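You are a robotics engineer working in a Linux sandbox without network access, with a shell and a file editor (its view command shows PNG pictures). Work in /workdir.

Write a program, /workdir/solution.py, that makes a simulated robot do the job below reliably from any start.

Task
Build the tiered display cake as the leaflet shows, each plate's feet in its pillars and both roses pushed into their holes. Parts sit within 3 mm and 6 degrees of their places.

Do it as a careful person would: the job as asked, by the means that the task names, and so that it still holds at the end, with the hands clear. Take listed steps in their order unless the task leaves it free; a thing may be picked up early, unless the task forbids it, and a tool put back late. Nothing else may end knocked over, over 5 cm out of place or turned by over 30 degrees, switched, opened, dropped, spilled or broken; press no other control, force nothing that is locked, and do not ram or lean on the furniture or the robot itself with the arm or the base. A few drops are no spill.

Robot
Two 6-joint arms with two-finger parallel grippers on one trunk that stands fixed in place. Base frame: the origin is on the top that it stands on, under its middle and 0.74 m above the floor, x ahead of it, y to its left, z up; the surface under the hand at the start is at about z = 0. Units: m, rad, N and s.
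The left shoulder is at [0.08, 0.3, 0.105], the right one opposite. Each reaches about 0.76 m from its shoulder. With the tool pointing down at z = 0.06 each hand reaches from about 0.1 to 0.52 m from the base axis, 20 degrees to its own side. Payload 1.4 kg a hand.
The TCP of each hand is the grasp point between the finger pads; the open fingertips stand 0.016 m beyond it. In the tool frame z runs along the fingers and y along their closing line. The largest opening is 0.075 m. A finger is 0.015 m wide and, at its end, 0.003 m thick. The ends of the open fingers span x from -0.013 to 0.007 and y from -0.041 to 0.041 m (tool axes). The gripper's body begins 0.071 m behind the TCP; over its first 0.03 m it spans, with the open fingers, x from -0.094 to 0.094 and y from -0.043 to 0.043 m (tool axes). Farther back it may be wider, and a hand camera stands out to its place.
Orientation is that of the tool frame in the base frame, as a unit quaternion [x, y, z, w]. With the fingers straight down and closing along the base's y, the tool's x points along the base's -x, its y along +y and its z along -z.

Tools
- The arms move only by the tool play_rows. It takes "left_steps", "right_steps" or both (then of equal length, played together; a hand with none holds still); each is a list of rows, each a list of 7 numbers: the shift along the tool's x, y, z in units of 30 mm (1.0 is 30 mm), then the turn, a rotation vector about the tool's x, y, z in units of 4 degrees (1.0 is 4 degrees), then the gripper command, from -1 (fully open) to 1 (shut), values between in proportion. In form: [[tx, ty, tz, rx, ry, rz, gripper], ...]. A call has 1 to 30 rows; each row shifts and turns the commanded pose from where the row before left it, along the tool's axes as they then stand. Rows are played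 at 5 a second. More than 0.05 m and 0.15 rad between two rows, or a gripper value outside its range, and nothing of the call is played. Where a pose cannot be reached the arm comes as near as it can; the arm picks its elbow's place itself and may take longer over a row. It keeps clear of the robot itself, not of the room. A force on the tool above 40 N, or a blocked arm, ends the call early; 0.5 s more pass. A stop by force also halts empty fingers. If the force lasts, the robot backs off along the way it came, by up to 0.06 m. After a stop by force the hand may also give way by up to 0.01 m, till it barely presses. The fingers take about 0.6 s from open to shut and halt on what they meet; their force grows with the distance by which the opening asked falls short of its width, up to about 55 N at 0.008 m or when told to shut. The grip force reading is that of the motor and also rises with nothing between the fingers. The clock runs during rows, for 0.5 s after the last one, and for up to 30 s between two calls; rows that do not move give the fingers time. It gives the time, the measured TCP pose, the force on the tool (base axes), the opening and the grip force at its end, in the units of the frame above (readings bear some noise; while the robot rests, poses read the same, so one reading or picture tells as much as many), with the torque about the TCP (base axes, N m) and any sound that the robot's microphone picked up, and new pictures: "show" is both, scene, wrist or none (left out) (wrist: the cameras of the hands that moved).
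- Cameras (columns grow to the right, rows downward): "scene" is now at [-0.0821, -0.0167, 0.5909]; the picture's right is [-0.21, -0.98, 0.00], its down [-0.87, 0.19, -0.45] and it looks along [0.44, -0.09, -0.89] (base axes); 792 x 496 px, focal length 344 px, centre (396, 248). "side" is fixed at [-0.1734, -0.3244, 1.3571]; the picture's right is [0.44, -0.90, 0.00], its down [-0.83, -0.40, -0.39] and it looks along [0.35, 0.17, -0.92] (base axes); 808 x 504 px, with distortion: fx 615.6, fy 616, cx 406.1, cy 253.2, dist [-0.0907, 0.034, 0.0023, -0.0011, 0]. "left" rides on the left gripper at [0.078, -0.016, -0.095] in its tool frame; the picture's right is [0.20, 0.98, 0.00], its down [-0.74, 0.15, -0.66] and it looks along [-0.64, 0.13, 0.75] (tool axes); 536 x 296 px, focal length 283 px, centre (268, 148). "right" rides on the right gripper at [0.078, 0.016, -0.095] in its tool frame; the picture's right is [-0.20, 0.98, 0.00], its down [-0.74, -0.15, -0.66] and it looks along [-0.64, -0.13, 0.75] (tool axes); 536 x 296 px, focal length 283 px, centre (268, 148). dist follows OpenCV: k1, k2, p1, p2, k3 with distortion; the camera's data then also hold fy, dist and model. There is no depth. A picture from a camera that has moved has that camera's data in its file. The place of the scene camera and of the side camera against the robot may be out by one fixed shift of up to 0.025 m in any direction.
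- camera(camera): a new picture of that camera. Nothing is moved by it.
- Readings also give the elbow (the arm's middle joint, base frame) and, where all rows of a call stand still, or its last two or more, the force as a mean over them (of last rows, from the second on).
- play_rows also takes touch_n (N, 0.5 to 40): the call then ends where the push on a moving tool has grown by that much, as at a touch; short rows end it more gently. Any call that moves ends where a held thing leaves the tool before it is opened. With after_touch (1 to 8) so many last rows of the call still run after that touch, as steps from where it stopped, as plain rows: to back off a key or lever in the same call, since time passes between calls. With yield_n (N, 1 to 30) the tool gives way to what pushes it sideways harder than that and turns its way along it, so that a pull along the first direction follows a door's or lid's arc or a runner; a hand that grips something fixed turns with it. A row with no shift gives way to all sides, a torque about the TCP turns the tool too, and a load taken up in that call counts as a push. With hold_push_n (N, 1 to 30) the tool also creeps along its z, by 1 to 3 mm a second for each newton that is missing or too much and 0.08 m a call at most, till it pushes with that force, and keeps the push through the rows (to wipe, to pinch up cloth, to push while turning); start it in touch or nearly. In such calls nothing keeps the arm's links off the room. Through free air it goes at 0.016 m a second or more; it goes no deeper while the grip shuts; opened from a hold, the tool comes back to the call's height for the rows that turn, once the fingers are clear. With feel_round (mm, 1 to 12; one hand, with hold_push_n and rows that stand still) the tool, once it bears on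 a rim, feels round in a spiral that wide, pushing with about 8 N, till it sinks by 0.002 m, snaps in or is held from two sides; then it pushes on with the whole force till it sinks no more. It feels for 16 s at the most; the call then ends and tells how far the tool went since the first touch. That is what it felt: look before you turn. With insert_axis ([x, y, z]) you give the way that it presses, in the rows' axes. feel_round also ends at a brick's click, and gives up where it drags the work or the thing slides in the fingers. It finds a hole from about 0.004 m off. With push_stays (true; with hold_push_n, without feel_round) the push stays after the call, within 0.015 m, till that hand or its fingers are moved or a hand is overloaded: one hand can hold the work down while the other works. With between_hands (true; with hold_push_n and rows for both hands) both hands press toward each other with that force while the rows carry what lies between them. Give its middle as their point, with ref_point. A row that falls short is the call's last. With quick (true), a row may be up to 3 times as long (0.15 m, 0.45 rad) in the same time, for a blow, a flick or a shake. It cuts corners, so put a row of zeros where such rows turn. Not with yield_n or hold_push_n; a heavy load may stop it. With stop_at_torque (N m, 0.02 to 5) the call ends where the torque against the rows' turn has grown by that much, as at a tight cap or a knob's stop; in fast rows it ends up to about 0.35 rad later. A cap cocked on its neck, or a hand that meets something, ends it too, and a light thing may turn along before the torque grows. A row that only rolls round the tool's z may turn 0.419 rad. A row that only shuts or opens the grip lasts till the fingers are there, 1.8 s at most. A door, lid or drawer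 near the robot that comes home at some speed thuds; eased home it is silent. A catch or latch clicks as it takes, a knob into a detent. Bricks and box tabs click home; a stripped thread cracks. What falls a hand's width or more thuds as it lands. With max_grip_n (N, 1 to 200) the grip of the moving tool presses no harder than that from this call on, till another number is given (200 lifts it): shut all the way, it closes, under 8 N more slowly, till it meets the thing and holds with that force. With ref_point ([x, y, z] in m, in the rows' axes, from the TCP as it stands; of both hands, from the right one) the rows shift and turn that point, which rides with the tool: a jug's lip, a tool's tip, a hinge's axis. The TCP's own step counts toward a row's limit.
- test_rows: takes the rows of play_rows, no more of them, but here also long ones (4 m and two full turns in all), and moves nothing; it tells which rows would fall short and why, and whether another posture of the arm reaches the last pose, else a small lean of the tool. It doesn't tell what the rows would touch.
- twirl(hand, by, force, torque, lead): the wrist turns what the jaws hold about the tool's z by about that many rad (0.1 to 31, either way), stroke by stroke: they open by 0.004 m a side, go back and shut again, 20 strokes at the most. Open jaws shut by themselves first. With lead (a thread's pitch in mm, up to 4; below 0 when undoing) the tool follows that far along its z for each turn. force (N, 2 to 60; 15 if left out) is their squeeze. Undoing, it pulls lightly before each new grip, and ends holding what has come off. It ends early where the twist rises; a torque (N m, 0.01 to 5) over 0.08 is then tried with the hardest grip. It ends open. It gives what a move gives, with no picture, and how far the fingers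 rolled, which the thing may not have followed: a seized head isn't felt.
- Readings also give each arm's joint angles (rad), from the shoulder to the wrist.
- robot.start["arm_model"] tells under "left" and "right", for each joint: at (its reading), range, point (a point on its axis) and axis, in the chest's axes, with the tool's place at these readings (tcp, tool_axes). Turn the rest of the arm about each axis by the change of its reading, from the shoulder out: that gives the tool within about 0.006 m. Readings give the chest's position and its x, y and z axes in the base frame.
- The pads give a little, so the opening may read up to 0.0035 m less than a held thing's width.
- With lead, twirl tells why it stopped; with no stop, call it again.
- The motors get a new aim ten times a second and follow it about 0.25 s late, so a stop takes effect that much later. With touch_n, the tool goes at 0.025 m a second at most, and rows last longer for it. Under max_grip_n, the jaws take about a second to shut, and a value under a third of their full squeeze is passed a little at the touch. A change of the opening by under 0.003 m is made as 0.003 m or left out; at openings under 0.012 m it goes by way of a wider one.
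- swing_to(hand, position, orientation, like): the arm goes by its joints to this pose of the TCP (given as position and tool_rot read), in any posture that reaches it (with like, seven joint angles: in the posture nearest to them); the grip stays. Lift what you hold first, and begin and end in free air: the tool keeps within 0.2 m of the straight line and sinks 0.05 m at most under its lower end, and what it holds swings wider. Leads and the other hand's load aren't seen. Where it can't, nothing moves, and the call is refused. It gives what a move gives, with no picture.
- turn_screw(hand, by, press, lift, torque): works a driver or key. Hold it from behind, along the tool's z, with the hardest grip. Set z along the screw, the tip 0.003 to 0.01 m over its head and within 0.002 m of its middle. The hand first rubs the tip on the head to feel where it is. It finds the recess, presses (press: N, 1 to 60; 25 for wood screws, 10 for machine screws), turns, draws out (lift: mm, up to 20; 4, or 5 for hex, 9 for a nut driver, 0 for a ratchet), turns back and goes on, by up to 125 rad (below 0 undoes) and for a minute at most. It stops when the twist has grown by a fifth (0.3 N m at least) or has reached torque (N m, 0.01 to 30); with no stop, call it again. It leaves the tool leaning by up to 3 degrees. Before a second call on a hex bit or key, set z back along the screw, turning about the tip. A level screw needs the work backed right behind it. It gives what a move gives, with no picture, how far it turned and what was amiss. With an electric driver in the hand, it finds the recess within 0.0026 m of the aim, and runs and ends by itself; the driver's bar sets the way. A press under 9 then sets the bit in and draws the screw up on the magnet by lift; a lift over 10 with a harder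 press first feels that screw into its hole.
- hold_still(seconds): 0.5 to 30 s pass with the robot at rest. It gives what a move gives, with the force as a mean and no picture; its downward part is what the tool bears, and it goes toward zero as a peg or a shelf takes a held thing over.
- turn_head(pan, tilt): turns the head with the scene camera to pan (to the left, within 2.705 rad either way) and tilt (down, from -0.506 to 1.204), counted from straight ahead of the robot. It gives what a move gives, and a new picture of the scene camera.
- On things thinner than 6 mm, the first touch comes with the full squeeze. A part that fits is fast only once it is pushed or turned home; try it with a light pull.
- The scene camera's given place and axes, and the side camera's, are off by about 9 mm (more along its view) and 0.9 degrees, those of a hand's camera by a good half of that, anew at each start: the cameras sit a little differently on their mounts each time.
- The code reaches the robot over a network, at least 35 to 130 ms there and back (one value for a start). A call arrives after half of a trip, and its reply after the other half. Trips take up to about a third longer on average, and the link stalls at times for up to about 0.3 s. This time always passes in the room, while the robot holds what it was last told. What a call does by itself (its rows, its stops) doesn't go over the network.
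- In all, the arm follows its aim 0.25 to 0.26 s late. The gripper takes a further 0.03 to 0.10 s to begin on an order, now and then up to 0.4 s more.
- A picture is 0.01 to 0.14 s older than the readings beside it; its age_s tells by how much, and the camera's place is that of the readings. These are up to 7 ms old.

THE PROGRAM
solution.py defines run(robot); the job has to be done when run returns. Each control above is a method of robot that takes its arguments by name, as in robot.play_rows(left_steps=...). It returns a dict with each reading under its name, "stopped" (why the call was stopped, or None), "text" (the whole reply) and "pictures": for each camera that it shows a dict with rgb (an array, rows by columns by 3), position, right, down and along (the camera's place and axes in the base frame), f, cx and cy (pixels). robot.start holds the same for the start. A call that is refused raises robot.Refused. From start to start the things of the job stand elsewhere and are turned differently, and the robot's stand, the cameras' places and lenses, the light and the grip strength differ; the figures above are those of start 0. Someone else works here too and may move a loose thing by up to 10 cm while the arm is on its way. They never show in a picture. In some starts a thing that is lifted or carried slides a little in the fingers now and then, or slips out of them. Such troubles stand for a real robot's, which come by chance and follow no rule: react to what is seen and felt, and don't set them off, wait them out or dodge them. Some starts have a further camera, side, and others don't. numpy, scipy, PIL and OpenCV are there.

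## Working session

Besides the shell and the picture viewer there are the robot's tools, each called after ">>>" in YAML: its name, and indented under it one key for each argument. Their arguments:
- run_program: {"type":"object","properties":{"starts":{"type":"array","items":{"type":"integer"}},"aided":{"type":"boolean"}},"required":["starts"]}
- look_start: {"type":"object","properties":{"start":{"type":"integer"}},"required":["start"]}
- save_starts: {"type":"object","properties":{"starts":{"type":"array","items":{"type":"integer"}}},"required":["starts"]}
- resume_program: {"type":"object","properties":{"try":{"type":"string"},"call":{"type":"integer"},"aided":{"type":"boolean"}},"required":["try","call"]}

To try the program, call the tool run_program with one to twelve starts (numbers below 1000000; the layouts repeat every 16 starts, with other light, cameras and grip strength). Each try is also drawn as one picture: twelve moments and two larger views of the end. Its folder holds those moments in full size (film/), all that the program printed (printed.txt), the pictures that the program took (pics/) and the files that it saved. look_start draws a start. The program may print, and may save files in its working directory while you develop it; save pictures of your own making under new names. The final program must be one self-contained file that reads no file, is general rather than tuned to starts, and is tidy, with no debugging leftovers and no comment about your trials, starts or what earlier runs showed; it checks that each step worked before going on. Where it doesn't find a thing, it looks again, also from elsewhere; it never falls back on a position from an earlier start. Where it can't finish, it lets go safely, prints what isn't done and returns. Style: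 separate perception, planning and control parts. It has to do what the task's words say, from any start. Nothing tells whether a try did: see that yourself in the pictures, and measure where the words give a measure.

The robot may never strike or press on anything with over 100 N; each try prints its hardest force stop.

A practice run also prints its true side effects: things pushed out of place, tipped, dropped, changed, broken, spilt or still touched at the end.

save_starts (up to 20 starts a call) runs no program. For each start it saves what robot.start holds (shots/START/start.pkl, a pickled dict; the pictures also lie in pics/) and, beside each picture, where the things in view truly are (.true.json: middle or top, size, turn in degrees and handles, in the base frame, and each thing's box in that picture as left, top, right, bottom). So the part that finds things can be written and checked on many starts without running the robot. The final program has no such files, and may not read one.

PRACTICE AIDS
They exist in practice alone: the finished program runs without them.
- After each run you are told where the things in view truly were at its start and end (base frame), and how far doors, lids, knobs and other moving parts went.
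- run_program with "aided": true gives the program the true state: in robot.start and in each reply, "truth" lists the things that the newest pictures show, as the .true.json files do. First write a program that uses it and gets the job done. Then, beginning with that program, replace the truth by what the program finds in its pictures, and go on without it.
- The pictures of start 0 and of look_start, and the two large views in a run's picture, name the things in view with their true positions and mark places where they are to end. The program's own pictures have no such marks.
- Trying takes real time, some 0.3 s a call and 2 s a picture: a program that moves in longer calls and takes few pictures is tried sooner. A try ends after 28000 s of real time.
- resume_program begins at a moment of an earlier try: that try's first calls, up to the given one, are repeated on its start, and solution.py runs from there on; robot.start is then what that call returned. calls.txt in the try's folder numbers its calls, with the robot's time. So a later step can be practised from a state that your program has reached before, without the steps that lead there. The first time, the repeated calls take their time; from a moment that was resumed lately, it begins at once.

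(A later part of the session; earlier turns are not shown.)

View /tmp/z.png

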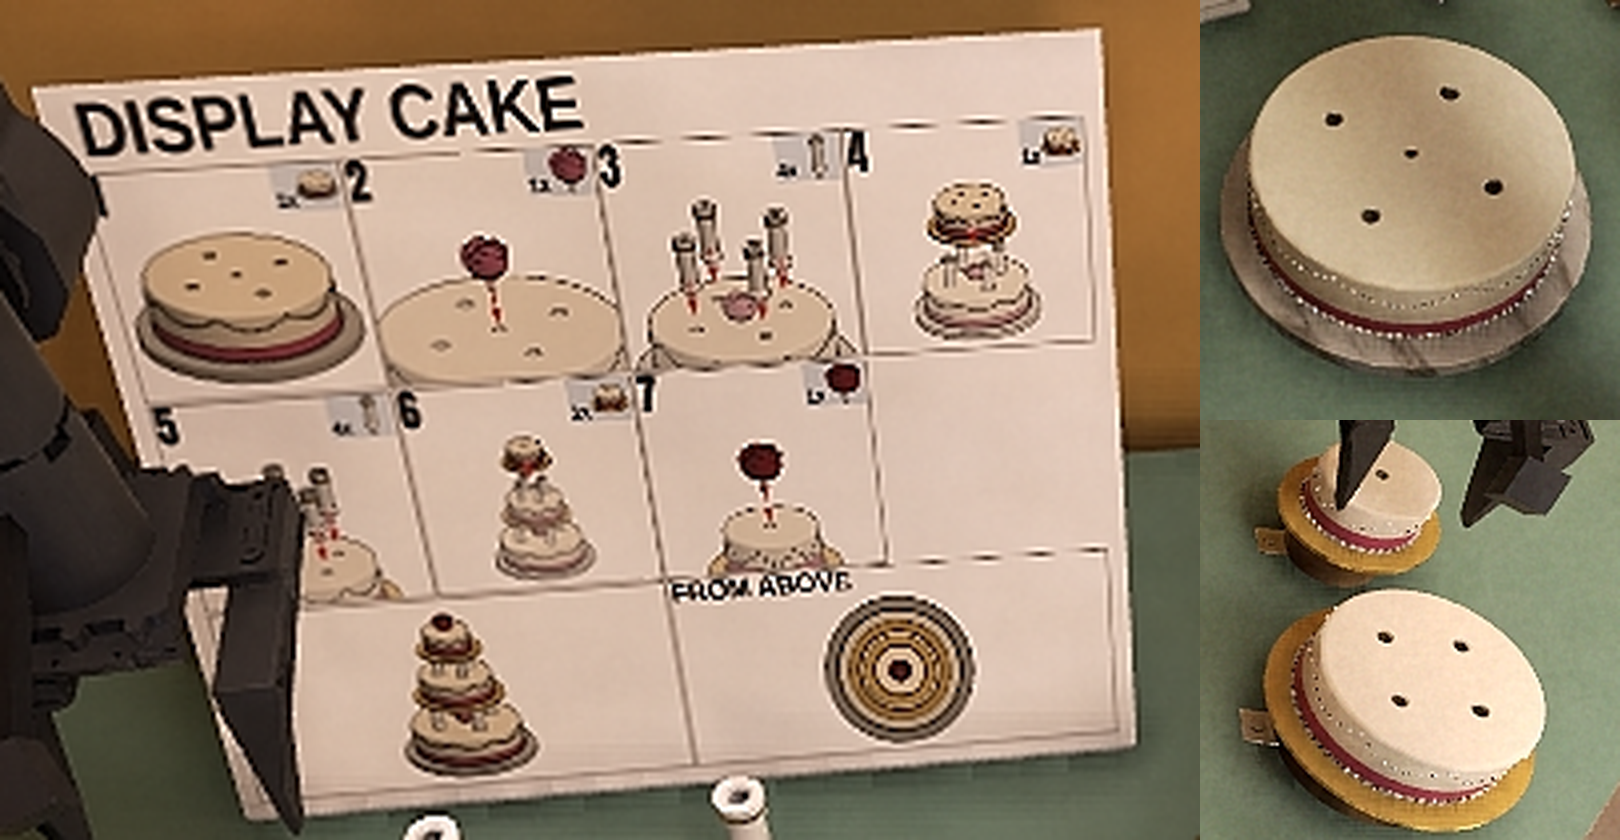

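```bash
mkdir -p /workdir/dev; cd /workdir; cat > dev/kin.py <<'E'
import numpy as np
from scipy.spatial.transform import Rotation as Rot
def rotv(v): return Rot.from_rotvec(v).as_matrix()
def T(R=np.eye(3),p=(0,0,0)):
    M=np.eye(4); M[:3,:3]=R; M[:3,3]=p; return M
class Kin:
    def __init__(s,start,hand):
        m=start['arm_model'][hand]; c=np.array(start['chest position'])
        s.idx=[0,1,3,4,5,6]
        s.at=np.array(m['at'])[s.idx]; s.rng=np.array(m['range'])[s.idx]
        s.pt=np.array(m['point'])[s.idx]+c; s.ax=np.array(m['axis'])[s.idx]; s.ax/=np.linalg.norm(s.ax,axis=1)[:,None]
        s.T0=T(Rot.from_matrix(np.array(m['tool_axes']).T).as_matrix(),np.array(m['tcp'])+c)
    def fk(s,q,full=False):
        M=np.eye(4); P=[];A=[]
        for i in range(6):
            P.append(M[:3,:3]@s.pt[i]+M[:3,3]); A.append(M[:3,:3]@s.ax[i])
            R=rotv(s.ax[i]*(q[i]-s.at[i])); M=M@T(R,s.pt[i]-R@s.pt[i])
        M=M@s.T0
        return (M,np.array(P),np.array(A)) if full else M
E
python3 - <<'E'
import pickle,sys,numpy as np
sys.path.insert(0,'dev')
from kin import *
np.set_printoptions(precision=4,suppress=True)
for s in (0,5):
  d=pickle.load(open(f'shots/{s}/start.pkl','rb'))
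  for h in('left','right'):
    k=Kin(d,h)
    M,P,A=k.fk([0,0,np.pi/2,0,np.pi/2,0],True)
    print(h);print(M);print(np.c_[P,A])
E
python3 -c "
from PIL import Image
W=Image.new('RGB',(1600,900))
W.paste(Image.open('shots/12/pics/000_scene.png').crop((30,30,230,255)).resize((800,900),Image.LANCZOS).point(lambda v:255*(v/255)**0.6),(0,0))
W.paste(Image.open('shots/10/pics/000_scene.png').crop((550,30,750,255)).resize((800,900),Image.LANCZOS).point(lambda v:255*(v/255)**0.6),(800,0))
W.save('/tmp/z.png')"
```

```text
left
[[-0.0001  0.0001  1.      0.5653]
 [-0.0001  1.     -0.0001  0.3   ]
 [-1.     -0.0001 -0.0001  0.3848]
 [ 0.      0.      0.      1.    ]]
[[ 0.06    0.3     0.0639  0.      0.     -1.    ]
 [ 0.08    0.3     0.1048 -0.      1.      0.    ]
 [ 0.08    0.3     0.3689 -0.      1.      0.    ]
 [ 0.325   0.3     0.4288 -0.      1.      0.    ]
 [ 0.399   0.3     0.4683  0.     -0.      1.    ]
 [ 0.4343  0.3     0.4288 -1.      0.0001  0.0001]]
right
[[-0.     -0.0001  1.      0.5652]
 [ 0.      1.      0.0001 -0.3   ]
 [-1.      0.     -0.      0.3848]
 [ 0.      0.      0.      1.    ]]
[[ 0.06   -0.3     0.0639  0.      0.      1.    ]
 [ 0.08   -0.2999  0.1048 -0.      1.      0.    ]
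 [ 0.08   -0.3     0.3688 -0.      1.     -0.    ]
 [ 0.325  -0.3     0.4288 -0.      1.      0.    ]
 [ 0.399  -0.3     0.4683  0.0001 -0.     -1.    ]
 [ 0.4342 -0.3     0.4288  1.      0.0001 -0.    ]]
left
[[-0.0001  0.      1.      0.5653]
 [-0.0001  1.     -0.      0.2999]
 [-1.     -0.0001 -0.0001  0.3849]
 [ 0.      0.      0.      1.    ]]
[[ 0.06    0.2999  0.064   0.      0.     -1.    ]
 [ 0.08    0.2998  0.1049 -0.      1.      0.    ]
 [ 0.08    0.2999  0.3689 -0.      1.     -0.    ]
 [ 0.325   0.2999  0.429  -0.      1.     -0.    ]
 [ 0.3991  0.2999  0.4685  0.0001 -0.      1.    ]
 [ 0.4344  0.2999  0.4289 -1.      0.      0.0001]]
right
[[ 0.     -0.0001  1.      0.5653]
 [ 0.      1.      0.0001 -0.3001]
 [-1.      0.      0.      0.3849]
 [ 0.      0.      0.      1.    ]]
[[ 0.06   -0.3001  0.064   0.      0.      1.    ]
 [ 0.08   -0.3     0.1049 -0.      1.      0.    ]
 [ 0.08   -0.3001  0.3689 -0.      1.     -0.    ]
 [ 0.325  -0.3     0.4289 -0.      1.     -0.    ]
 [ 0.399  -0.3001  0.4684  0.     -0.     -1.    ]
 [ 0.4343 -0.3001  0.4289  1.      0.0001  0.    ]]
```

View /tmp/z.png

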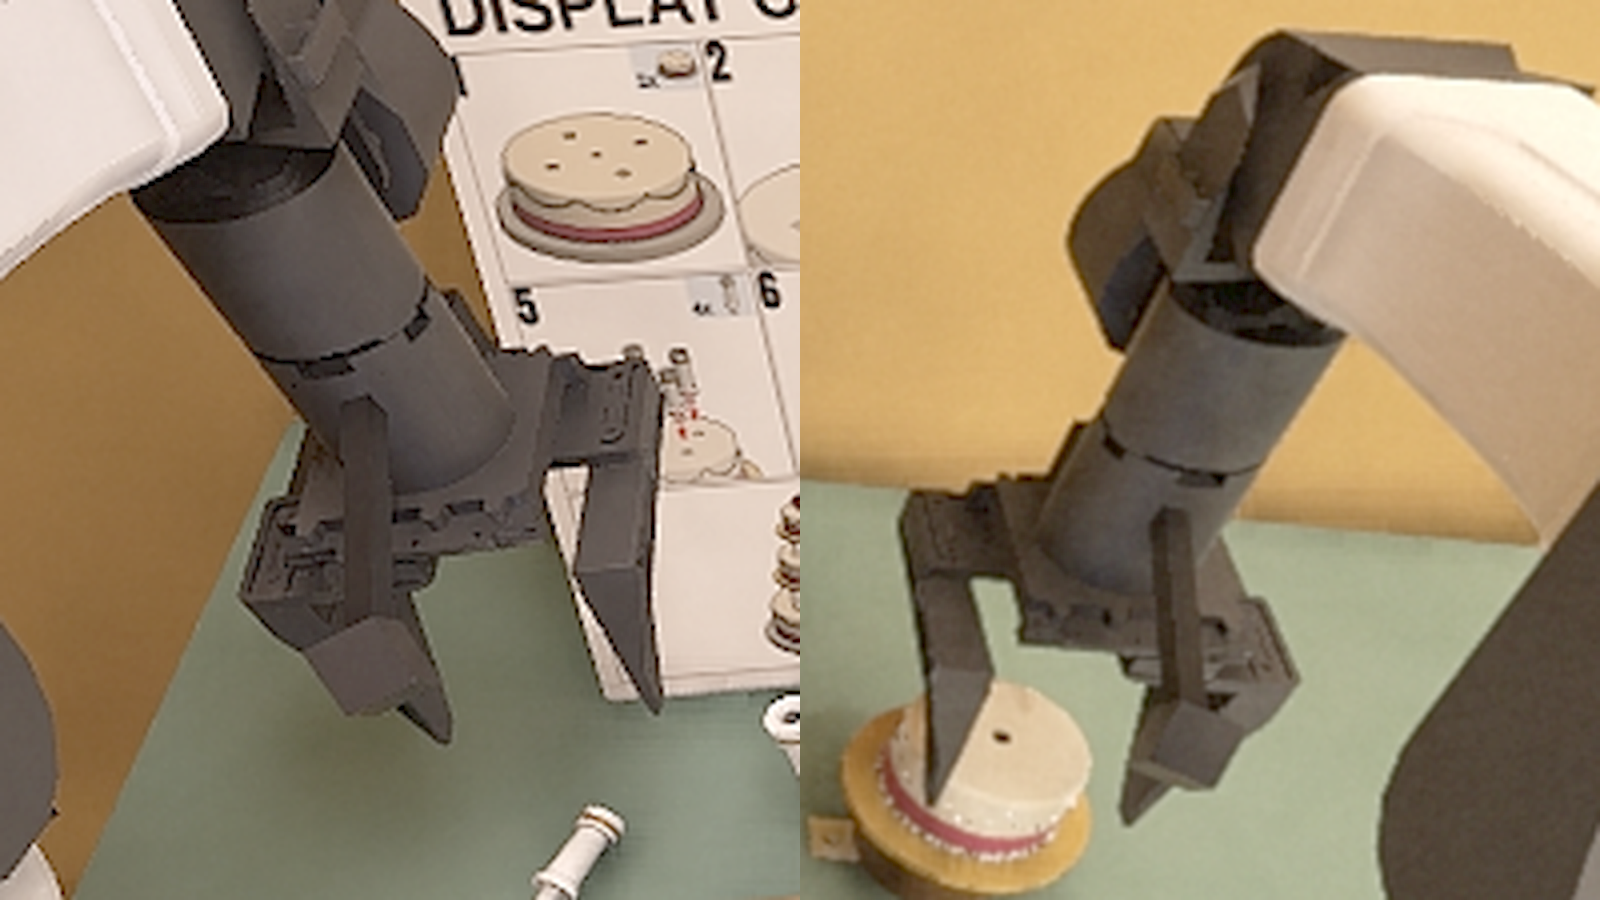

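```bash
cd /workdir; cat > dev/base.py <<'E'
import numpy as np, pickle, time, os
from scipy.spatial.transform import Rotation as Rot
np.set_printoptions(precision=4,suppress=True,linewidth=200)
def rotv(v): return Rot.from_rotvec(v).as_matrix()
def logr(R): return Rot.from_matrix(R).as_rotvec()
def T(R=np.eye(3),p=(0,0,0)):
    M=np.eye(4); M[:3,:3]=R; M[:3,3]=p; return M
def unit(v): v=np.asarray(v,float); return v/np.linalg.norm(v)
def Rx(a): c,s=np.cos(a),np.sin(a); return np.array([[1,0,0],[0,c,-s],[0,s,c]])
def Ry(a): c,s=np.cos(a),np.sin(a); return np.array([[c,0,s],[0,1,0],[-s,0,c]])
def Rz(a): c,s=np.cos(a),np.sin(a); return np.array([[c,-s,0],[s,c,0],[0,0,1]])
D=np.pi/180
BASE={'left':np.array([.06,.3,.1049]),'right':np.array([.06,-.3,.1049])}
LO=np.array([-2.58,-1.535,0.035,-1.535,-1.535,-2.059]);HI=np.array([3.01,2.059,3.054,1.535,1.535,2.059])
def canon(h,j):
    s=-1 if h=='left' else 1
    return np.array([s*j[0],j[1],j[3],j[4],-s*(j[5]-np.pi/2),s*j[6]])
TOOL=np.array([[0,0,1.],[0,1,0],[-1,0,0]])
def fk(h,q,full=False):
    R=Rz(q[0]); p1=BASE[h]+R@[.02,0,0]
    R=R@Ry(q[1]); p2=p1+R@[0,0,.264]
    R=R@Ry(q[2]-np.pi/2); p3=p2+R@[.245,0,.06]
    R=R@Ry(q[3]); p4=p3+R@[.074,0,0]
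    R=R@Rz(q[4])@Rx(q[5]); p=p4+R@[.1663,0,-.044]
    M=T(R@TOOL,p)
    return (M,[p1,p2,p3,p4]) if full else M
def ik(h,M):
    R=M[:3,:3]@TOOL.T; w=M[:3,3]-R@[.1663,0,-.044]-BASE[h]
    q0=np.arctan2(w[1],w[0]); Q=Rz(-q0)@R
    q4=np.arcsin(np.clip(Q[1,0],-1,1)); pit=np.arctan2(-Q[2,0],Q[0,0])
    X=Rz(-q4)@Ry(-pit)@Q; q5=np.arctan2(X[2,1],X[1,1])
    r=np.hypot(w[0],w[1])-.02-.074*np.cos(pit); z=w[2]+.074*np.sin(pit)
    a,b=.264,np.hypot(.245,.06); c=(r*r+z*z-a*a-b*b)/(2*a*b)
    if abs(c)>1: return None
    e=np.arccos(c); q1=np.arctan2(r,z)-np.arctan2(b*np.sin(e),a+b*np.cos(e))
    q2=e+np.arctan2(.06,.245); q3=(pit-q1-q2+np.pi/2+np.pi)%(2*np.pi)-np.pi
    return np.array([q0,q1,q2,q3,q4,q5])
def margin(q): return -9 if q is None else min((q-LO).min(),(HI-q).min())
def down(yaw=0,pitch=0):
    return Rz(yaw)@Ry(-pitch)@np.array([[-1.,0,0],[0,1,0],[0,0,-1]])
class Bot:
    def __init__(s,robot):
        s.r=robot; s.last=robot.start; s.log=[]
        s.cmd={h:s.pose(h) for h in BASE}; s.g={h:(-1. if s.last[h+'_width']>.07 else 1.) for h in BASE}
    def pose(s,h,o=None):
        o=o or s.last
        return T(Rot.from_quat(o[h+'_tool_rot']).as_matrix(),o[h+'_position'])
    def q(s,h): return canon(h,s.last[h+'_joint angles'])
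    def rows(s,h,Ms):
        out=[]
        for M in Ms:
            d=np.linalg.inv(s.cmd[h])@M; s.cmd[h]=M
            out.append([*map(float,d[:3,3]/.03),*map(float,logr(d[:3,:3])/(4*D)),float(s.g[h])])
        return out
    def play(s,h,Ms,**kw):
        rows=s.rows(h,Ms)
        for i in range(0,len(rows),30):
            s.last=s.r.play_rows(**{h+'_steps':rows[i:i+30]},**kw)
            if s.last['stopped']: print('STOP',s.last['stopped']); break
        return s.last
    def line(s,h,M,step=.02,hold=0,**kw):
        A=s.cmd[h]; w=logr(A[:3,:3].T@M[:3,:3]); d=M[:3,3]-A[:3,3]
        n=int(max(np.linalg.norm(d)/step,np.linalg.norm(w)/.1))+1
        return s.play(h,[T(A[:3,:3]@rotv(w*k/n),A[:3,3]+d*k/n) for k in range(1,n+1)]+[M]*hold,**kw)
    def joint(s,h,M,hold=0,**kw):
        a,b=ik(h,s.cmd[h]),ik(h,M); assert margin(b)>0,b
        n=1
        while True:
            Ms=[fk(h,a+(b-a)*k/n) for k in range(n+1)]
            if all(np.linalg.norm(x[:3,3]-y[:3,3])<.035 and np.linalg.norm(logr(x[:3,:3].T@y[:3,:3]))<.13 for x,y in zip(Ms,Ms[1:])): break
            n+=1
        return s.play(h,Ms[1:]+[M]*hold,**kw)
    def grip(s,h,g,n=1,**kw):
        s.g[h]=g; return s.play(h,[s.cmd[h]]*n,**kw)
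    def rep(s,h,tag=''):
        M=s.pose(h);C=s.cmd[h]; qc=ik(h,C)
        print(tag,'t',s.last['t'],'p',M[:3,3],'dp',(M[:3,3]-C[:3,3])*1e3,'dr',(logr(M[:3,:3]@C[:3,:3].T)/D).round(2),'dq',((s.q(h)-qc)/D).round(2),'F',s.last[h+'_wrist_force'],'w',s.last[h+'_width'],s.last[h+'_grasp_force'])
    def snap(s,c,tag=''):
        o=s.r.camera(camera=c); s.log.append(dict(tag=tag,cam=c,pic=o['pictures'][c],o={k:v for k,v in o.items() if k!='pictures'},last={k:v for k,v in s.last.items() if k!='pictures'},cmd=dict(s.cmd))); return o
    def save(s): pickle.dump(s.log,open('log.pkl','wb'))
E
cat > dev/p1.py <<'E'
def run(robot):
    b=Bot(robot); h='right'
    print(fk(h,b.q(h)),b.pose(h),ik(h,b.pose(h)),b.q(h))
    print(fk('left',b.q('left')),b.pose('left'))
    for i in range(3):
        b.play(h,[b.cmd[h]]*2); b.rep(h,'still')
    print(b.last['text'])
    b.line(h,T(down(),(.36,-.3,.2))); b.rep(h,'up')
    for i in range(3):
        b.play(h,[b.cmd[h]]*2); b.rep(h,'still')
    b.line(h,T(down(),(.29,-.15,.13))); b.rep(h,'over')
    t=time.time(); o=b.snap(h); print(o['text'],list(o),time.time()-t)
    for ax in range(3):
        for d in [1]*6+[-1]*6:
            M=b.cmd[h].copy(); M[ax,3]+=d*.001; b.play(h,[M]); b.rep(h,f'step{ax} {d}')
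    for yaw,pit,p in [(0,0,(.31,-.15,.10)),(40,0,(.29,-.16,.12)),(90,0,(.31,-.17,.12)),(-50,0,(.30,-.13,.12)),(30,25,(.29,-.16,.11)),(30,-20,(.31,-.15,.11))]:
        b.joint(h,T(down(yaw*D,pit*D),p),hold=1); b.rep(h,'pose'); b.snap(h)
    b.joint(h,T(down(30*D),(.29,-.16,.12)),hold=1)
    for g in(-1,0,.5,1):
        b.grip(h,g); b.rep(h,'grip'); b.snap(h,f'g{g}')
    b.snap('scene'); b.snap('side')
    b.save()
E
cat dev/base.py dev/p1.py > solution.py; python3 -c "
exec(open('/workdir/dev/base.py').read())
for yaw,pit,p in [(0,0,(.31,-.15,.10)),(40,0,(.29,-.16,.12)),(90,0,(.31,-.17,.12)),(-50,0,(.30,-.13,.12)),(30,25,(.29,-.16,.11)),(30,-20,(.31,-.15,.11)),(0,0,(.36,-.3,.2))]:
    M=T(down(yaw*D,pit*D),p); q=ik('right',M); print(q,margin(q),abs(fk('right',q)-M).max())
"
```

```text
[0.4718 0.2245 1.6737 1.2434 0.     0.4718] 0.2916029450585771 1.821245642217511e-16
[ 0.568   0.1546  1.678   1.309   0.     -0.1301] 0.22599259788408133 2.1248543890369832e-16
[ 0.608   0.1232  1.714   1.3045  0.     -0.9628] 0.23054157552500398 2.8676398738620955e-16
[0.47   0.1092 1.7296 1.3028 0.     1.3427] 0.23223678866711395 2.1485951955237298e-16
[ 0.5497 -0.2457  2.1145  0.8366 -0.011   0.0237] 0.6984303300475709 1.1102230246251565e-16
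[0.5362 0.572  1.2632 1.6554 0.0043 0.0118] -0.12040533866508007 1.6653345369377348e-16
[0.     0.3355 1.1271 1.679  0.     0.    ] -0.1440446905680901 1.1619389669931228e-16
```

```bash
cd /workdir; sed -i 's/(.36,-.3,.2)/(.36,-.3,.15)/; s/(30,-20,(.31,-.15,.11))/(30,-10,(.31,-.15,.11))/' dev/p1.py; cat dev/base.py dev/p1.py > solution.py
```

```text
(no output)
```

>>> run_program:
  starts: [0]
  aided: true

```text
start 0: the program ran to its end; ended at 60 s after 68 calls; force stops 0; side effects: none; picture: runs/003_start0/film.png
truly, at the start (base frame, m): middle cake tier middle [0.29, -0.4, 0.063], turned -90.0 degrees; top cake tier middle [0.455, -0.405, 0.06], turned -90.0 degrees; tall pillar middle [0.188, 0.064, 0.032], turned -111.0 degrees; short pillar middle [0.136, -0.097, 0.009], turned 26.0 degrees; tall pillar middle [0.113, 0.194, 0.032], turned 49.0 degrees; short pillar middle [0.217, 0.174, 0.009], turned 101.0 degrees; tall pillar middle [0.445, 0.234, 0.032], turned -107.0 degrees; short pillar middle [0.495, -0.13, 0.009], turned -177.0 degrees; tall pillar middle [0.214, 0.11, 0.032], turned 165.0 degrees; short pillar middle [0.412, 0.027, 0.009], turned 133.0 degrees; pink sugar rose middle [0.467, -0.037, 0.019], turned 66.0 degrees; red sugar rose middle [0.439, 0.167, 0.019], turned 26.0 degrees; bottom cake tier middle [0.31, -0.15, 0.032], turned -90.0 degrees; leaflet middle [0.606, 0.101, 0.133], turned -89.0 degrees
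truly, at the end (base frame, m): middle cake tier middle [0.29, -0.4, 0.063], turned -90.0 degrees; top cake tier middle [0.455, -0.405, 0.06], turned -90.0 degrees; tall pillar middle [0.188, 0.064, 0.032], turned -111.0 degrees; short pillar middle [0.136, -0.097, 0.009], turned 26.0 degrees; tall pillar middle [0.113, 0.194, 0.032], turned 49.0 degrees; short pillar middle [0.217, 0.174, 0.009], turned 101.0 degrees; tall pillar middle [0.445, 0.234, 0.032], turned -107.0 degrees; short pillar middle [0.495, -0.13, 0.009], turned -177.0 degrees; tall pillar middle [0.214, 0.11, 0.032], turned 165.0 degrees; short pillar middle [0.412, 0.027, 0.009], turned 133.0 degrees; pink sugar rose middle [0.467, -0.037, 0.019], turned 66.0 degrees; red sugar rose middle [0.439, 0.167, 0.019], turned 26.0 degrees; bottom cake tier middle [0.31, -0.15, 0.032], turned -90.0 degrees; leaflet middle [0.606, 0.101, 0.133], turned -89.0 degrees
 34.5 p [ 0.2886 -0.1475  0.1336] dp [-1.4  2.5 -1.4] dr [ 0.57  0.57 -0.23] dq [ 0.12  0.21  0.17 -0.07  0.79  0.29] F [0.7, -0.1, 0.0] w 0.0749 0.1
step2 -1 t 35.2 p [ 0.2888 -0.1474  0.1336] dp [-1.2  2.6 -0.4] dr [ 0.57  0.57 -0.23] dq [ 0.12  0.22 -0.07  0.16  0.79  0.29] F [0.8, 1.0, 1.7] w 0.0749 0.0
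step2 -1 t 36.0 p [ 0.2887 -0.1474  0.1336] dp [-1.3  2.6  0.6] dr [ 0.57  0.57 -0.23] dq [ 0.12  0.23 -0.3   0.38  0.79  0.29] F [1.0, -0.3, 0.3] w 0.0749 0.0
step2 -1 t 36.8 p [ 0.2886 -0.1477  0.1325] dp [-1.4  2.3  0.5] dr [ 0.57  0.57 -0.23] dq [ 0.01  0.12 -0.13  0.21  0.79  0.18] F [4.4, 3.5, 3.0] w 0.0749 0.0
step2 -1 t 37.6 p [ 0.2883 -0.1473  0.1313] dp [-1.7  2.7  0.3] dr [ 0.57  0.69 -0.23] dq [ 0.12  0.24 -0.14  0.32  0.79  0.29] F [1.1, 0.6, 0.1] w 0.0749 0.1
step2 -1 t 38.4 p [ 0.2887 -0.1473  0.1309] dp [-1.3  2.7  0.9] dr [ 0.57  0.57 -0.23] dq [ 0.12  0.24 -0.31  0.32  0.79  0.29] F [0.7, 0.8, 1.3] w 0.0749 0.0
pose t 39.6 p [ 0.3084 -0.1468  0.1029] dp [-1.6  3.2  2.9] dr [ 0.8   0.23 -0.23] dq [ 0.18 -0.14 -0.38  0.38  0.79  0.47] F [-0.2, 0.3, 1.0] w 0.0749 0.1
pose t 41.7 p [ 0.2909 -0.1598  0.1179] dp [ 0.9  0.2 -2.1] dr [-0.04  0.11 -0.23] dq [-0.06  0.25  0.17 -0.4  -0.01  0.18] F [0.7, -0.3, -1.0] w 0.0749 0.1
pose t 44.0 p [ 0.3104 -0.1687  0.1195] dp [ 0.4  1.3 -0.5] dr [-0.24  0.08 -0.65] dq [ 0.17  0.56 -0.4   0.09 -0.18  0.79] F [1.1, 0.4, -0.3] w 0.0749 0.0
pose t 48.7 p [ 0.2998 -0.1289  0.1189] dp [-0.2  1.1 -1.1] dr [-0.16  0.2   0.46] dq [ 0.28  0.45 -0.21  0.19 -0.01 -0.16] F [-1.8, -1.6, -1.1] w 0.0749 0.1
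pose t 52.0 p [ 0.2897 -0.1597  0.1101] dp [-0.3  0.3  0.1] dr [ 0.11  0.18 -0.18] dq [ 0.01  0.1  -0.15  0.2   0.11  0.13] F [1.3, 0.1, 0.2] w 0.0749 0.1
pose t 53.8 p [ 0.3097 -0.1499  0.1104] dp [-0.3  0.1  0.4] dr [-0.33 -0.35 -0.19] dq [ 0.22 -0.11  0.05 -0.06 -0.32  0.44] F [-4.9, -1.6, -1.5] w 0.0749 0.0
grip t 55.9 p [ 0.2919 -0.1595  0.1205] dp [1.9 0.5 0.5] dr [ 0.14 -0.08  0.02] dq [-0.15  0.33 -0.52  0.1   0.1  -0.17] F [1.9, 1.0, 1.1] w 0.0749 0.2
grip t 57.1 p [ 0.2911 -0.1601  0.1198] dp [ 1.1 -0.1 -0.2] dr [0.08 0.14 0.02] dq [-0.15  0.28 -0.12  0.1   0.1  -0.17] F [2.1, 1.2, 0.6] w 0.0382 0.0
grip t 58.2 p [ 0.2909 -0.1602  0.1199] dp [ 0.9 -0.2 -0.1] dr [-0.06  0.22  0.02] dq [-0.15  0.28 -0.24  0.1   0.1  -0.17] F [-0.4, -0.7, 0.1] w 0.0191 0.2
grip t 59.3 p [ 0.2909 -0.1602  0.1198] dp [ 0.9 -0.2 -0.2] dr [-0.06  0.22  0.02] dq [-0.15  0.28 -0.24  0.1   0.1  -0.17] F [1.4, 1.0, 0.4] w 0.0 42.1
```

```bash
cd /workdir; ls runs/003_start0 runs/003_start0/pics; cut -c1-170 runs/003_start0/printed.txt | head -90; head -5 runs/003_start0/calls.txt | cut -c1-200
cat > dev/mont.py <<'E'
import sys
from PIL import Image,ImageDraw
def mont(fs,cols,out='/tmp/z.png',scale=1):
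    ims=[Image.open(f).convert('RGB') if isinstance(f,str) else Image.fromarray(f) for f in fs]
    ims=[i.resize((int(i.width*scale),int(i.height*scale)),Image.LANCZOS) for i in ims]
    w=max(i.width for i in ims);h=max(i.height for i in ims)
    W=Image.new('RGB',(w*cols,h*((len(ims)+cols-1)//cols)))
    for k,i in enumerate(ims):
        if isinstance(fs[k],str): ImageDraw.Draw(i).text((2,2),fs[k].split('/')[-1],fill=(255,255,0))
        W.paste(i,(k%cols*w,k//cols*h))
    W.save(out)
if __name__=='__main__': mont(sys.argv[3:],int(sys.argv[1]),scale=float(sys.argv[2]))
E
python3 dev/mont.py 3 1 $(ls runs/003_start0/pics/*right.png | tail -10)
```

```text
runs/003_start0:
calls.txt
film
film.png
log.pkl
pics
printed.txt
solution.py

runs/003_start0/pics:
000_left.json
000_left.png
000_right.json
000_right.png
000_scene.json
000_scene.png
000_side.json
000_side.png
010_right.json
010_right.png
054_right.json
054_right.png
056_right.json
056_right.png
059_right.json
059_right.png
061_right.json
061_right.png
064_right.json
064_right.png
066_right.json
066_right.png
069_right.json
069_right.png
072_right.json
072_right.png
074_right.json
074_right.png
076_right.json
076_right.png
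077_scene.json
077_scene.png
078_side.json
078_side.png
[[-0.9994  0.0022 -0.0344  0.3987]
 [ 0.002   1.      0.0046 -0.2964]
 [ 0.0344  0.0045 -0.9994  0.1247]
 [ 0.      0.      0.      1.    ]] [[-0.9994  0.0021 -0.034   0.3987]
 [ 0.0019  1.      0.004  -0.2969]
 [ 0.034   0.004  -0.9994  0.1251]
 [ 0.      0.      0.      1.    ]] [0.006  0.4706 1.2468 1.4582 0.0042 0.008 ] [0.007  0.471  1.248  1.457  0.0048 0.009 ]
[[-0.9993 -0.0002 -0.0364  0.3936]
 [-0.      1.     -0.0045  0.2966]
 [ 0.0364 -0.0045 -0.9993  0.1237]
 [ 0.      0.      0.      1.    ]] [[-0.9994 -0.0001 -0.036   0.3936]
 [ 0.0001  1.     -0.006   0.2962]
 [ 0.036  -0.006  -0.9993  0.1236]
 [ 0.      0.      0.      1.    ]]
still t 1.0 p [ 0.3987 -0.2967  0.1251] dp [0.  0.2 0. ] dr [0.   0.11 0.  ] dq [ 0.06  0.02 -0.04 -0.07  0.03  0.06] F [0.3, -0.5, -0.1] w 0.0749 0.1
still t 2.0 p [ 0.3987 -0.2967  0.1251] dp [0.  0.2 0. ] dr [0.   0.11 0.  ] dq [ 0.06  0.02 -0.04 -0.07  0.03  0.06] F [0.2, 1.2, -0.8] w 0.0749 0.1
still t 3.0 p [ 0.3987 -0.2967  0.1251] dp [0.  0.2 0. ] dr [0.   0.11 0.  ] dq [ 0.06  0.02 -0.04 -0.07  0.03  0.06] F [1.3, -0.6, -0.6] w 0.0749 0.2
t: 3.0
left_position: [0.3936, 0.296, 0.1236]
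left_tool_rot: [0.0, 1.0, -0.003, -0.018]
left_wrist_force: [0.3, -0.5, 0.2]
left_mean force: [-0.17, -0.33, 0.07]
left_moment: [0.01, 0.03, 0.0]
left_width: 0.0749
left_grasp_force: 0.0
left_joint angles: [0.009, 0.45, 0.0, 1.283, 1.445, 1.566, 0.007]
left_elbow: [0.1952, 0.2991, 0.3431]
right_position: [0.3987, -0.2967, 0.1251]
right_tool_rot: [0.001, 1.0, 0.002, -0.018]
right_wrist_force: [1.3, -0.6, -0.6]
right_mean force: [0.01, 0.24, -0.04]
right_moment: [-0.01, 0.0, 0.02]
right_width: 0.0749
right_grasp_force: 0.2
right_joint angles: [0.007, 0.471, 0.0, 1.246, 1.457, 1.566, 0.009]
right_elbow: [0.2, -0.2992, 0.34]
right joints allow a turn about the tool's z of: [2.094, -2.094]
chest position: [-0.0, -0.0, 0.1048]
chest axes: [[1.0, 0.0, 0.0], [0.0, 1.0, 0.0], [0.0, 0.0, 1.0]]
head pan, tilt: [-0.211, 1.107]
up t 4.2 p [ 0.3635 -0.2977  0.148 ] dp [ 3.5  2.3 -2. ] dr [ 0.34 -0.34 -0.  ] dq [ 0.17  0.44 -0.16 -0.49  0.27  0.29] F [4.3, 0.0, 2.5] w 0.0749 0.1
still t 5.1 p [ 0.3634 -0.2979  0.1479] dp [ 3.4  2.1 -2.1] dr [ 0.23 -0.23 -0.  ] dq [ 0.29  0.56 -0.16 -0.49  0.22  0.29] F [2.0, 0.7, 1.2] w 0.0749 0.0
still t 6.1 p [ 0.3634 -0.2979  0.1479] dp [ 3.4  2.1 -2.1] dr [ 0.23 -0.23 -0.  ] dq [ 0.29  0.56 -0.16 -0.49  0.22  0.29] F [1.7, -0.4, 0.5] w 0.0749 0.0
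still t 7.2 p [ 0.3634 -0.2979  0.1479] dp [ 3.4  2.1 -2.1] dr [ 0.23 -0.23 -0.  ] dq [ 0.29  0.56 -0.16 -0.49  0.22  0.29] F [1.4, 0.7, -0.3] w 0.0749 0.1
over t 9.6 p [ 0.2885 -0.1488  0.1312] dp [-1.5  1.2  1.2] dr [0.69 0.34 0.  ] dq [-0.11 -0.16  0.03  0.15  0.79 -0.11] F [-1.4, -2.2, -1.0] w 0.0749 0.0
taken ['stopped', 'text', 'taken', 'truth', 'pictures'] 0.44719719886779785
step0 1 t 10.4 p [ 0.2885 -0.1485  0.131 ] dp [-2.5  1.5  1. ] dr [0.69 0.46 0.  ] dq [-0.02 -0.24  0.25  0.12  0.79 -0.02] F [-4.9, -3.2, -2.4] w 0.0749 0.0
step0 1 t 11.3 p [ 0.2899 -0.1492  0.1311] dp [-2.1  0.8  1.1] dr [ 0.69  0.46 -0.11] dq [-0.1  -0.26  0.14  0.2   0.79 -0.05] F [-4.9, -2.0, -2.7] w 0.0749 0.1
step0 1 t 12.1 p [ 0.2903 -0.1486  0.1307] dp [-2.7  1.4  0.7] dr [ 0.69  0.46 -0.23] dq [-0.02 -0.22  0.31  0.17  0.79  0.15] F [-1.4, -0.2, -0.7] w 0.0749 0.0
step0 1 t 12.9 p [ 0.2916 -0.1478  0.1301] dp [-2.4  2.2  0.1] dr [ 0.57  0.57 -0.11] dq [ 0.13 -0.02  0.19  0.14  0.79  0.24] F [-2.4, -1.0, -2.1] w 0.0749 0.0
step0 1 t 13.7 p [ 0.2926 -0.148   0.1304] dp [-2.4  2.   0.4] dr [ 0.57  0.46 -0.23] dq [ 0.15 -0.21  0.25  0.1   0.79  0.21] F [-0.8, -0.7, 0.4] w 0.0749 0.0
step0 1 t 14.4 p [ 0.2936 -0.1473  0.1306] dp [-2.4  2.7  0.6] dr [ 0.69  0.46 -0.23] dq [ 0.24 -0.23  0.19  0.07  0.79  0.41] F [-0.9, -0.6, -1.9] w 0.0749 0.1
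step0 -1 t 15.2 p [ 0.2934 -0.1472  0.1306] dp [-1.6  2.8  0.6] dr [ 0.69  0.46 -0.23] dq [ 0.15 -0.04 -0.04  0.1   0.79  0.33] F [-0.2, 0.0, 0.5] w 0.0749 0.1
step0 -1 t 16.0 p [ 0.2932 -0.147   0.1306] dp [-0.8  3.   0.6] dr [ 0.69  0.46 -0.11] dq [ 0.13  0.16 -0.21  0.14  0.79  0.24] F [0.3, 0.1, 0.2] w 0.0749 0.1
step0 -1 t 16.8 p [ 0.2923 -0.1474  0.1302] dp [-0.7  2.6  0.2] dr [ 0.57  0.46 -0.11] dq [ 0.04  0.29 -0.21  0.06  0.79  0.15] F [-0.6, 0.9, 0.2] w 0.0749 0.1
step0 -1 t 17.6 p [ 0.2917 -0.1473  0.1296] dp [-0.3  2.7 -0.4] dr [0.57 0.57 0.  ] dq [ 0.07  0.49 -0.32  0.2   0.79  0.07] F [0.8, -0.1, 1.2] w 0.0749 0.1
step0 -1 t 18.4 p [ 0.2914 -0.1473  0.1304] dp [0.4 2.7 0.4] dr [0.69 0.46 0.  ] dq [-0.02  0.45 -0.49  0.12  0.79 -0.02] F [1.7, 0.0, 0.1] w 0.0749 0.1
step0 -1 t 19.2 p [ 0.29   -0.1474  0.13  ] dp [0.  2.6 0. ] dr [0.57 0.57 0.  ] dq [ 0.01  0.47 -0.37  0.15  0.79  0.01] F [1.6, 0.4, 1.2] w 0.0749 0.1
step1 1 t 20.0 p [ 0.29   -0.1474  0.1299] dp [ 0.   1.6 -0.1] dr [0.57 0.57 0.  ] dq [-0.15  0.37 -0.25  0.13  0.79 -0.15] F [2.3, 0.7, -0.1] w 0.0749 0.1
step1 1 t 20.8 p [ 0.289  -0.1467  0.1297] dp [-1.   1.3 -0.3] dr [0.46 0.69 0.  ] dq [-0.14  0.32 -0.12  0.23  0.79 -0.14] F [-3.4, -3.0, -2.5] w 0.0749 0.0
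step1 1 t 21.6 p [ 0.2886 -0.1461  0.1296] dp [-1.4  0.9 -0.4] dr [0.57 0.69 0.  ] dq [-0.19  0.15  0.06  0.1   0.79 -0.19] F [-1.0, -0.1, -0.9] w 0.0749 0.1
step1 1 t 22.4 p [ 0.2886 -0.1451  0.1297] dp [-1.4  0.9 -0.3] dr [0.57 0.57 0.  ] dq [-0.23  0.04  0.18  0.08  0.79 -0.23] F [0.5, -0.2, -0.5] w 0.0749 0.1
step1 1 t 23.2 p [ 0.2885 -0.1441  0.1301] dp [-1.5  0.9  0.1] dr [0.57 0.57 0.  ] dq [-0.22 -0.06  0.14  0.18  0.79 -0.22] F [-5.2, -4.0, -2.6] w 0.0749 0.0
step1 1 t 24.0 p [ 0.288  -0.1428  0.1305] dp [-2.   1.2  0.5] dr [0.69 0.46 0.  ] dq [-0.03 -0.17  0.27  0.04  0.79 -0.03] F [-1.0, -1.3, -0.3] w 0.0749 0.0
step1 -1 t 24.8 p [ 0.2882 -0.1431  0.1305] dp [-1.8  1.9  0.5] dr [0.69 0.46 0.  ] dq [ 0.01 -0.06  0.14  0.06  0.79  0.01] F [-0.4, -0.6, -0.1] w 0.0749 0.1
step1 -1 t 25.5 p [ 0.2885 -0.1438  0.1302] dp [-1.5  2.2  0.2] dr [ 0.69  0.46 -0.11] dq [0.05 0.04 0.01 0.08 0.79 0.17] F [-0.3, 0.0, -0.6] w 0.0749 0.1
step1 -1 t 26.3 p [ 0.2889 -0.1443  0.1302] dp [-1.1  2.7  0.2] dr [ 0.69  0.46 -0.23] dq [ 0.1   0.15 -0.11  0.1   0.79  0.33] F [0.0, 1.7, 0.8] w 0.0749 0.2
step1 -1 t 27.1 p [ 0.2889 -0.1445  0.1302] dp [-1.1  3.5  0.2] dr [ 0.69  0.46 -0.23] dq [ 0.2   0.26 -0.24  0.12  0.79  0.37] F [0.3, 0.9, -0.5] w 0.0749 0.0
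step1 -1 t 27.9 p [ 0.2894 -0.1458  0.1303] dp [-0.6  3.2  0.3] dr [ 0.57  0.46 -0.23] dq [ 0.13  0.37 -0.25  0.13  0.79  0.36] F [1.6, 1.8, -0.5] w 0.0749 0.0
step1 -1 t 28.7 p [ 0.2891 -0.1459  0.13  ] dp [-0.9  4.1  0. ] dr [ 0.57  0.57 -0.23] dq [ 0.29  0.47 -0.37  0.15  0.79  0.52] F [1.4, 0.4, 0.6] w 0.0749 0.0
step2 1 t 29.5 p [ 0.2891 -0.1467  0.1306] dp [-0.9  3.3 -0.4] dr [ 0.69  0.46 -0.23] dq [ 0.12  0.24  0.03 -0.08  0.79  0.41] F [1.5, 0.3, 1.1] w 0.0749 0.1
step2 1 t 30.3 p [ 0.2888 -0.1474  0.1309] dp [-1.2  2.6 -1.1] dr [ 0.57  0.57 -0.23] dq [ 0.12  0.23  0.15 -0.13  0.79  0.29] F [-1.2, 0.0, -0.5] w 0.0749 0.1
step2 1 t 31.1 p [ 0.2884 -0.1472  0.1309] dp [-1.6  2.8 -2.1] dr [ 0.57  0.57 -0.23] dq [ 0.12  0.23  0.39 -0.36  0.79  0.29] F [0.4, 0.7, -0.3] w 0.0749 0.0
step2 1 t 31.9 p [ 0.2888 -0.1472  0.1321] dp [-1.2  2.8 -1.9] dr [ 0.57  0.57 -0.23] dq [ 0.12  0.22  0.34 -0.36  0.79  0.29] F [-0.4, -0.9, -0.9] w 0.0749 0.1
step2 1 t 32.7 p [ 0.2891 -0.1472  0.1336] dp [-0.9  2.8 -1.4] dr [ 0.57  0.46 -0.23] dq [ 0.12  0.21  0.17 -0.19  0.79  0.29] F [-1.4, -1.0, -1.1] w 0.0749 0.1
step2 1 t 33.5 p [ 0.2886 -0.1477  0.1337] dp [-1.4  2.3 -2.3] dr [ 0.57  0.69 -0.23] dq [ 0.01  0.2   0.41 -0.3   0.79  0.29] F [-2.4, -0.1, -2.4] w 0.0749 0.0
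step2 -1 t 34.5 p [ 0.2886 -0.1475  0.1336] dp [-1.4  2.5 -1.4] dr [ 0.57  0.57 -0.23] dq [ 0.12  0.21  0.17 -0.07  0.79  0.29] F [0.7, -0.1, 0.0] w 0.0749 0.1
step2 -1 t 35.2 p [ 0.2888 -0.1474  0.1336] dp [-1.2  2.6 -0.4] dr [ 0.57  0.57 -0.23] dq [ 0.12  0.22 -0.07  0.16  0.79  0.29] F [0.8, 1.0, 1.7] w 0.0749 0.0
step2 -1 t 36.0 p [ 0.2887 -0.1474  0.1336] dp [-1.3  2.6  0.6] dr [ 0.57  0.57 -0.23] dq [ 0.12  0.23 -0.3   0.38  0.79  0.29] F [1.0, -0.3, 0.3] w 0.0749 0.0
step2 -1 t 36.8 p [ 0.2886 -0.1477  0.1325] dp [-1.4  2.3  0.5] dr [ 0.57  0.57 -0.23] dq [ 0.01  0.12 -0.13  0.21  0.79  0.18] F [4.4, 3.5, 3.0] w 0.0749 0.0
step2 -1 t 37.6 p [ 0.2883 -0.1473  0.1313] dp [-1.7  2.7  0.3] dr [ 0.57  0.69 -0.23] dq [ 0.12  0.24 -0.14  0.32  0.79  0.29] F [1.1, 0.6, 0.1] w 0.0749 0.1
step2 -1 t 38.4 p [ 0.2887 -0.1473  0.1309] dp [-1.3  2.7  0.9] dr [ 0.57  0.57 -0.23] dq [ 0.12  0.24 -0.31  0.32  0.79  0.29] F [0.7, 0.8, 1.3] w 0.0749 0.0
pose t 39.6 p [ 0.3084 -0.1468  0.1029] dp [-1.6  3.2  2.9] dr [ 0.8   0.23 -0.23] dq [ 0.18 -0.14 -0.38  0.38  0.79  0.47] F [-0.2, 0.3, 1.0] w 0.0749 0.1
pose t 41.7 p [ 0.2909 -0.1598  0.1179] dp [ 0.9  0.2 -2.1] dr [-0.04  0.11 -0.23] dq [-0.06  0.25  0.17 -0.4  -0.01  0.18] F [0.7, -0.3, -1.0] w 0.0749 0.1
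pose t 44.0 p [ 0.3104 -0.1687  0.1195] dp [ 0.4  1.3 -0.5] dr [-0.24  0.08 -0.65] dq [ 0.17  0.56 -0.4   0.09 -0.18  0.79] F [1.1, 0.4, -0.3] w 0.0749 0.0
pose t 48.7 p [ 0.2998 -0.1289  0.1189] dp [-0.2  1.1 -1.1] dr [-0.16  0.2   0.46] dq [ 0.28  0.45 -0.21  0.19 -0.01 -0.16] F [-1.8, -1.6, -1.1] w 0.0749 0.1
pose t 52.0 p [ 0.2897 -0.1597  0.1101] dp [-0.3  0.3  0.1] dr [ 0.11  0.18 -0.18] dq [ 0.01  0.1  -0.15  0.2   0.11  0.13] F [1.3, 0.1, 0.2] w 0.0749 0.1
pose t 53.8 p [ 0.3097 -0.1499  0.1104] dp [-0.3  0.1  0.4] dr [-0.33 -0.35 -0.19] dq [ 0.22 -0.11  0.05 -0.06 -0.32  0.44] F [-4.9, -1.6, -1.5] w 0.0749 0.0
grip t 55.9 p [ 0.2919 -0.1595  0.1205] dp [1.9 0.5 0.5] dr [ 0.14 -0.08  0.02] dq [-0.15  0.33 -0.52  0.1   0.1  -0.17] F [1.9, 1.0, 1.1] w 0.0749 0.2
grip t 57.1 p [ 0.2911 -0.1601  0.1198] dp [ 1.1 -0.1 -0.2] dr [0.08 0.14 0.02] dq [-0.15  0.28 -0.12  0.1   0.1  -0.17] F [2.1, 1.2, 0.6] w 0.0382 0.0
1 1.0 s play_rows
2 2.0 s play_rows
3 3.0 s play_rows
4 4.2 s play_rows
5 5.1 s play_rows
```

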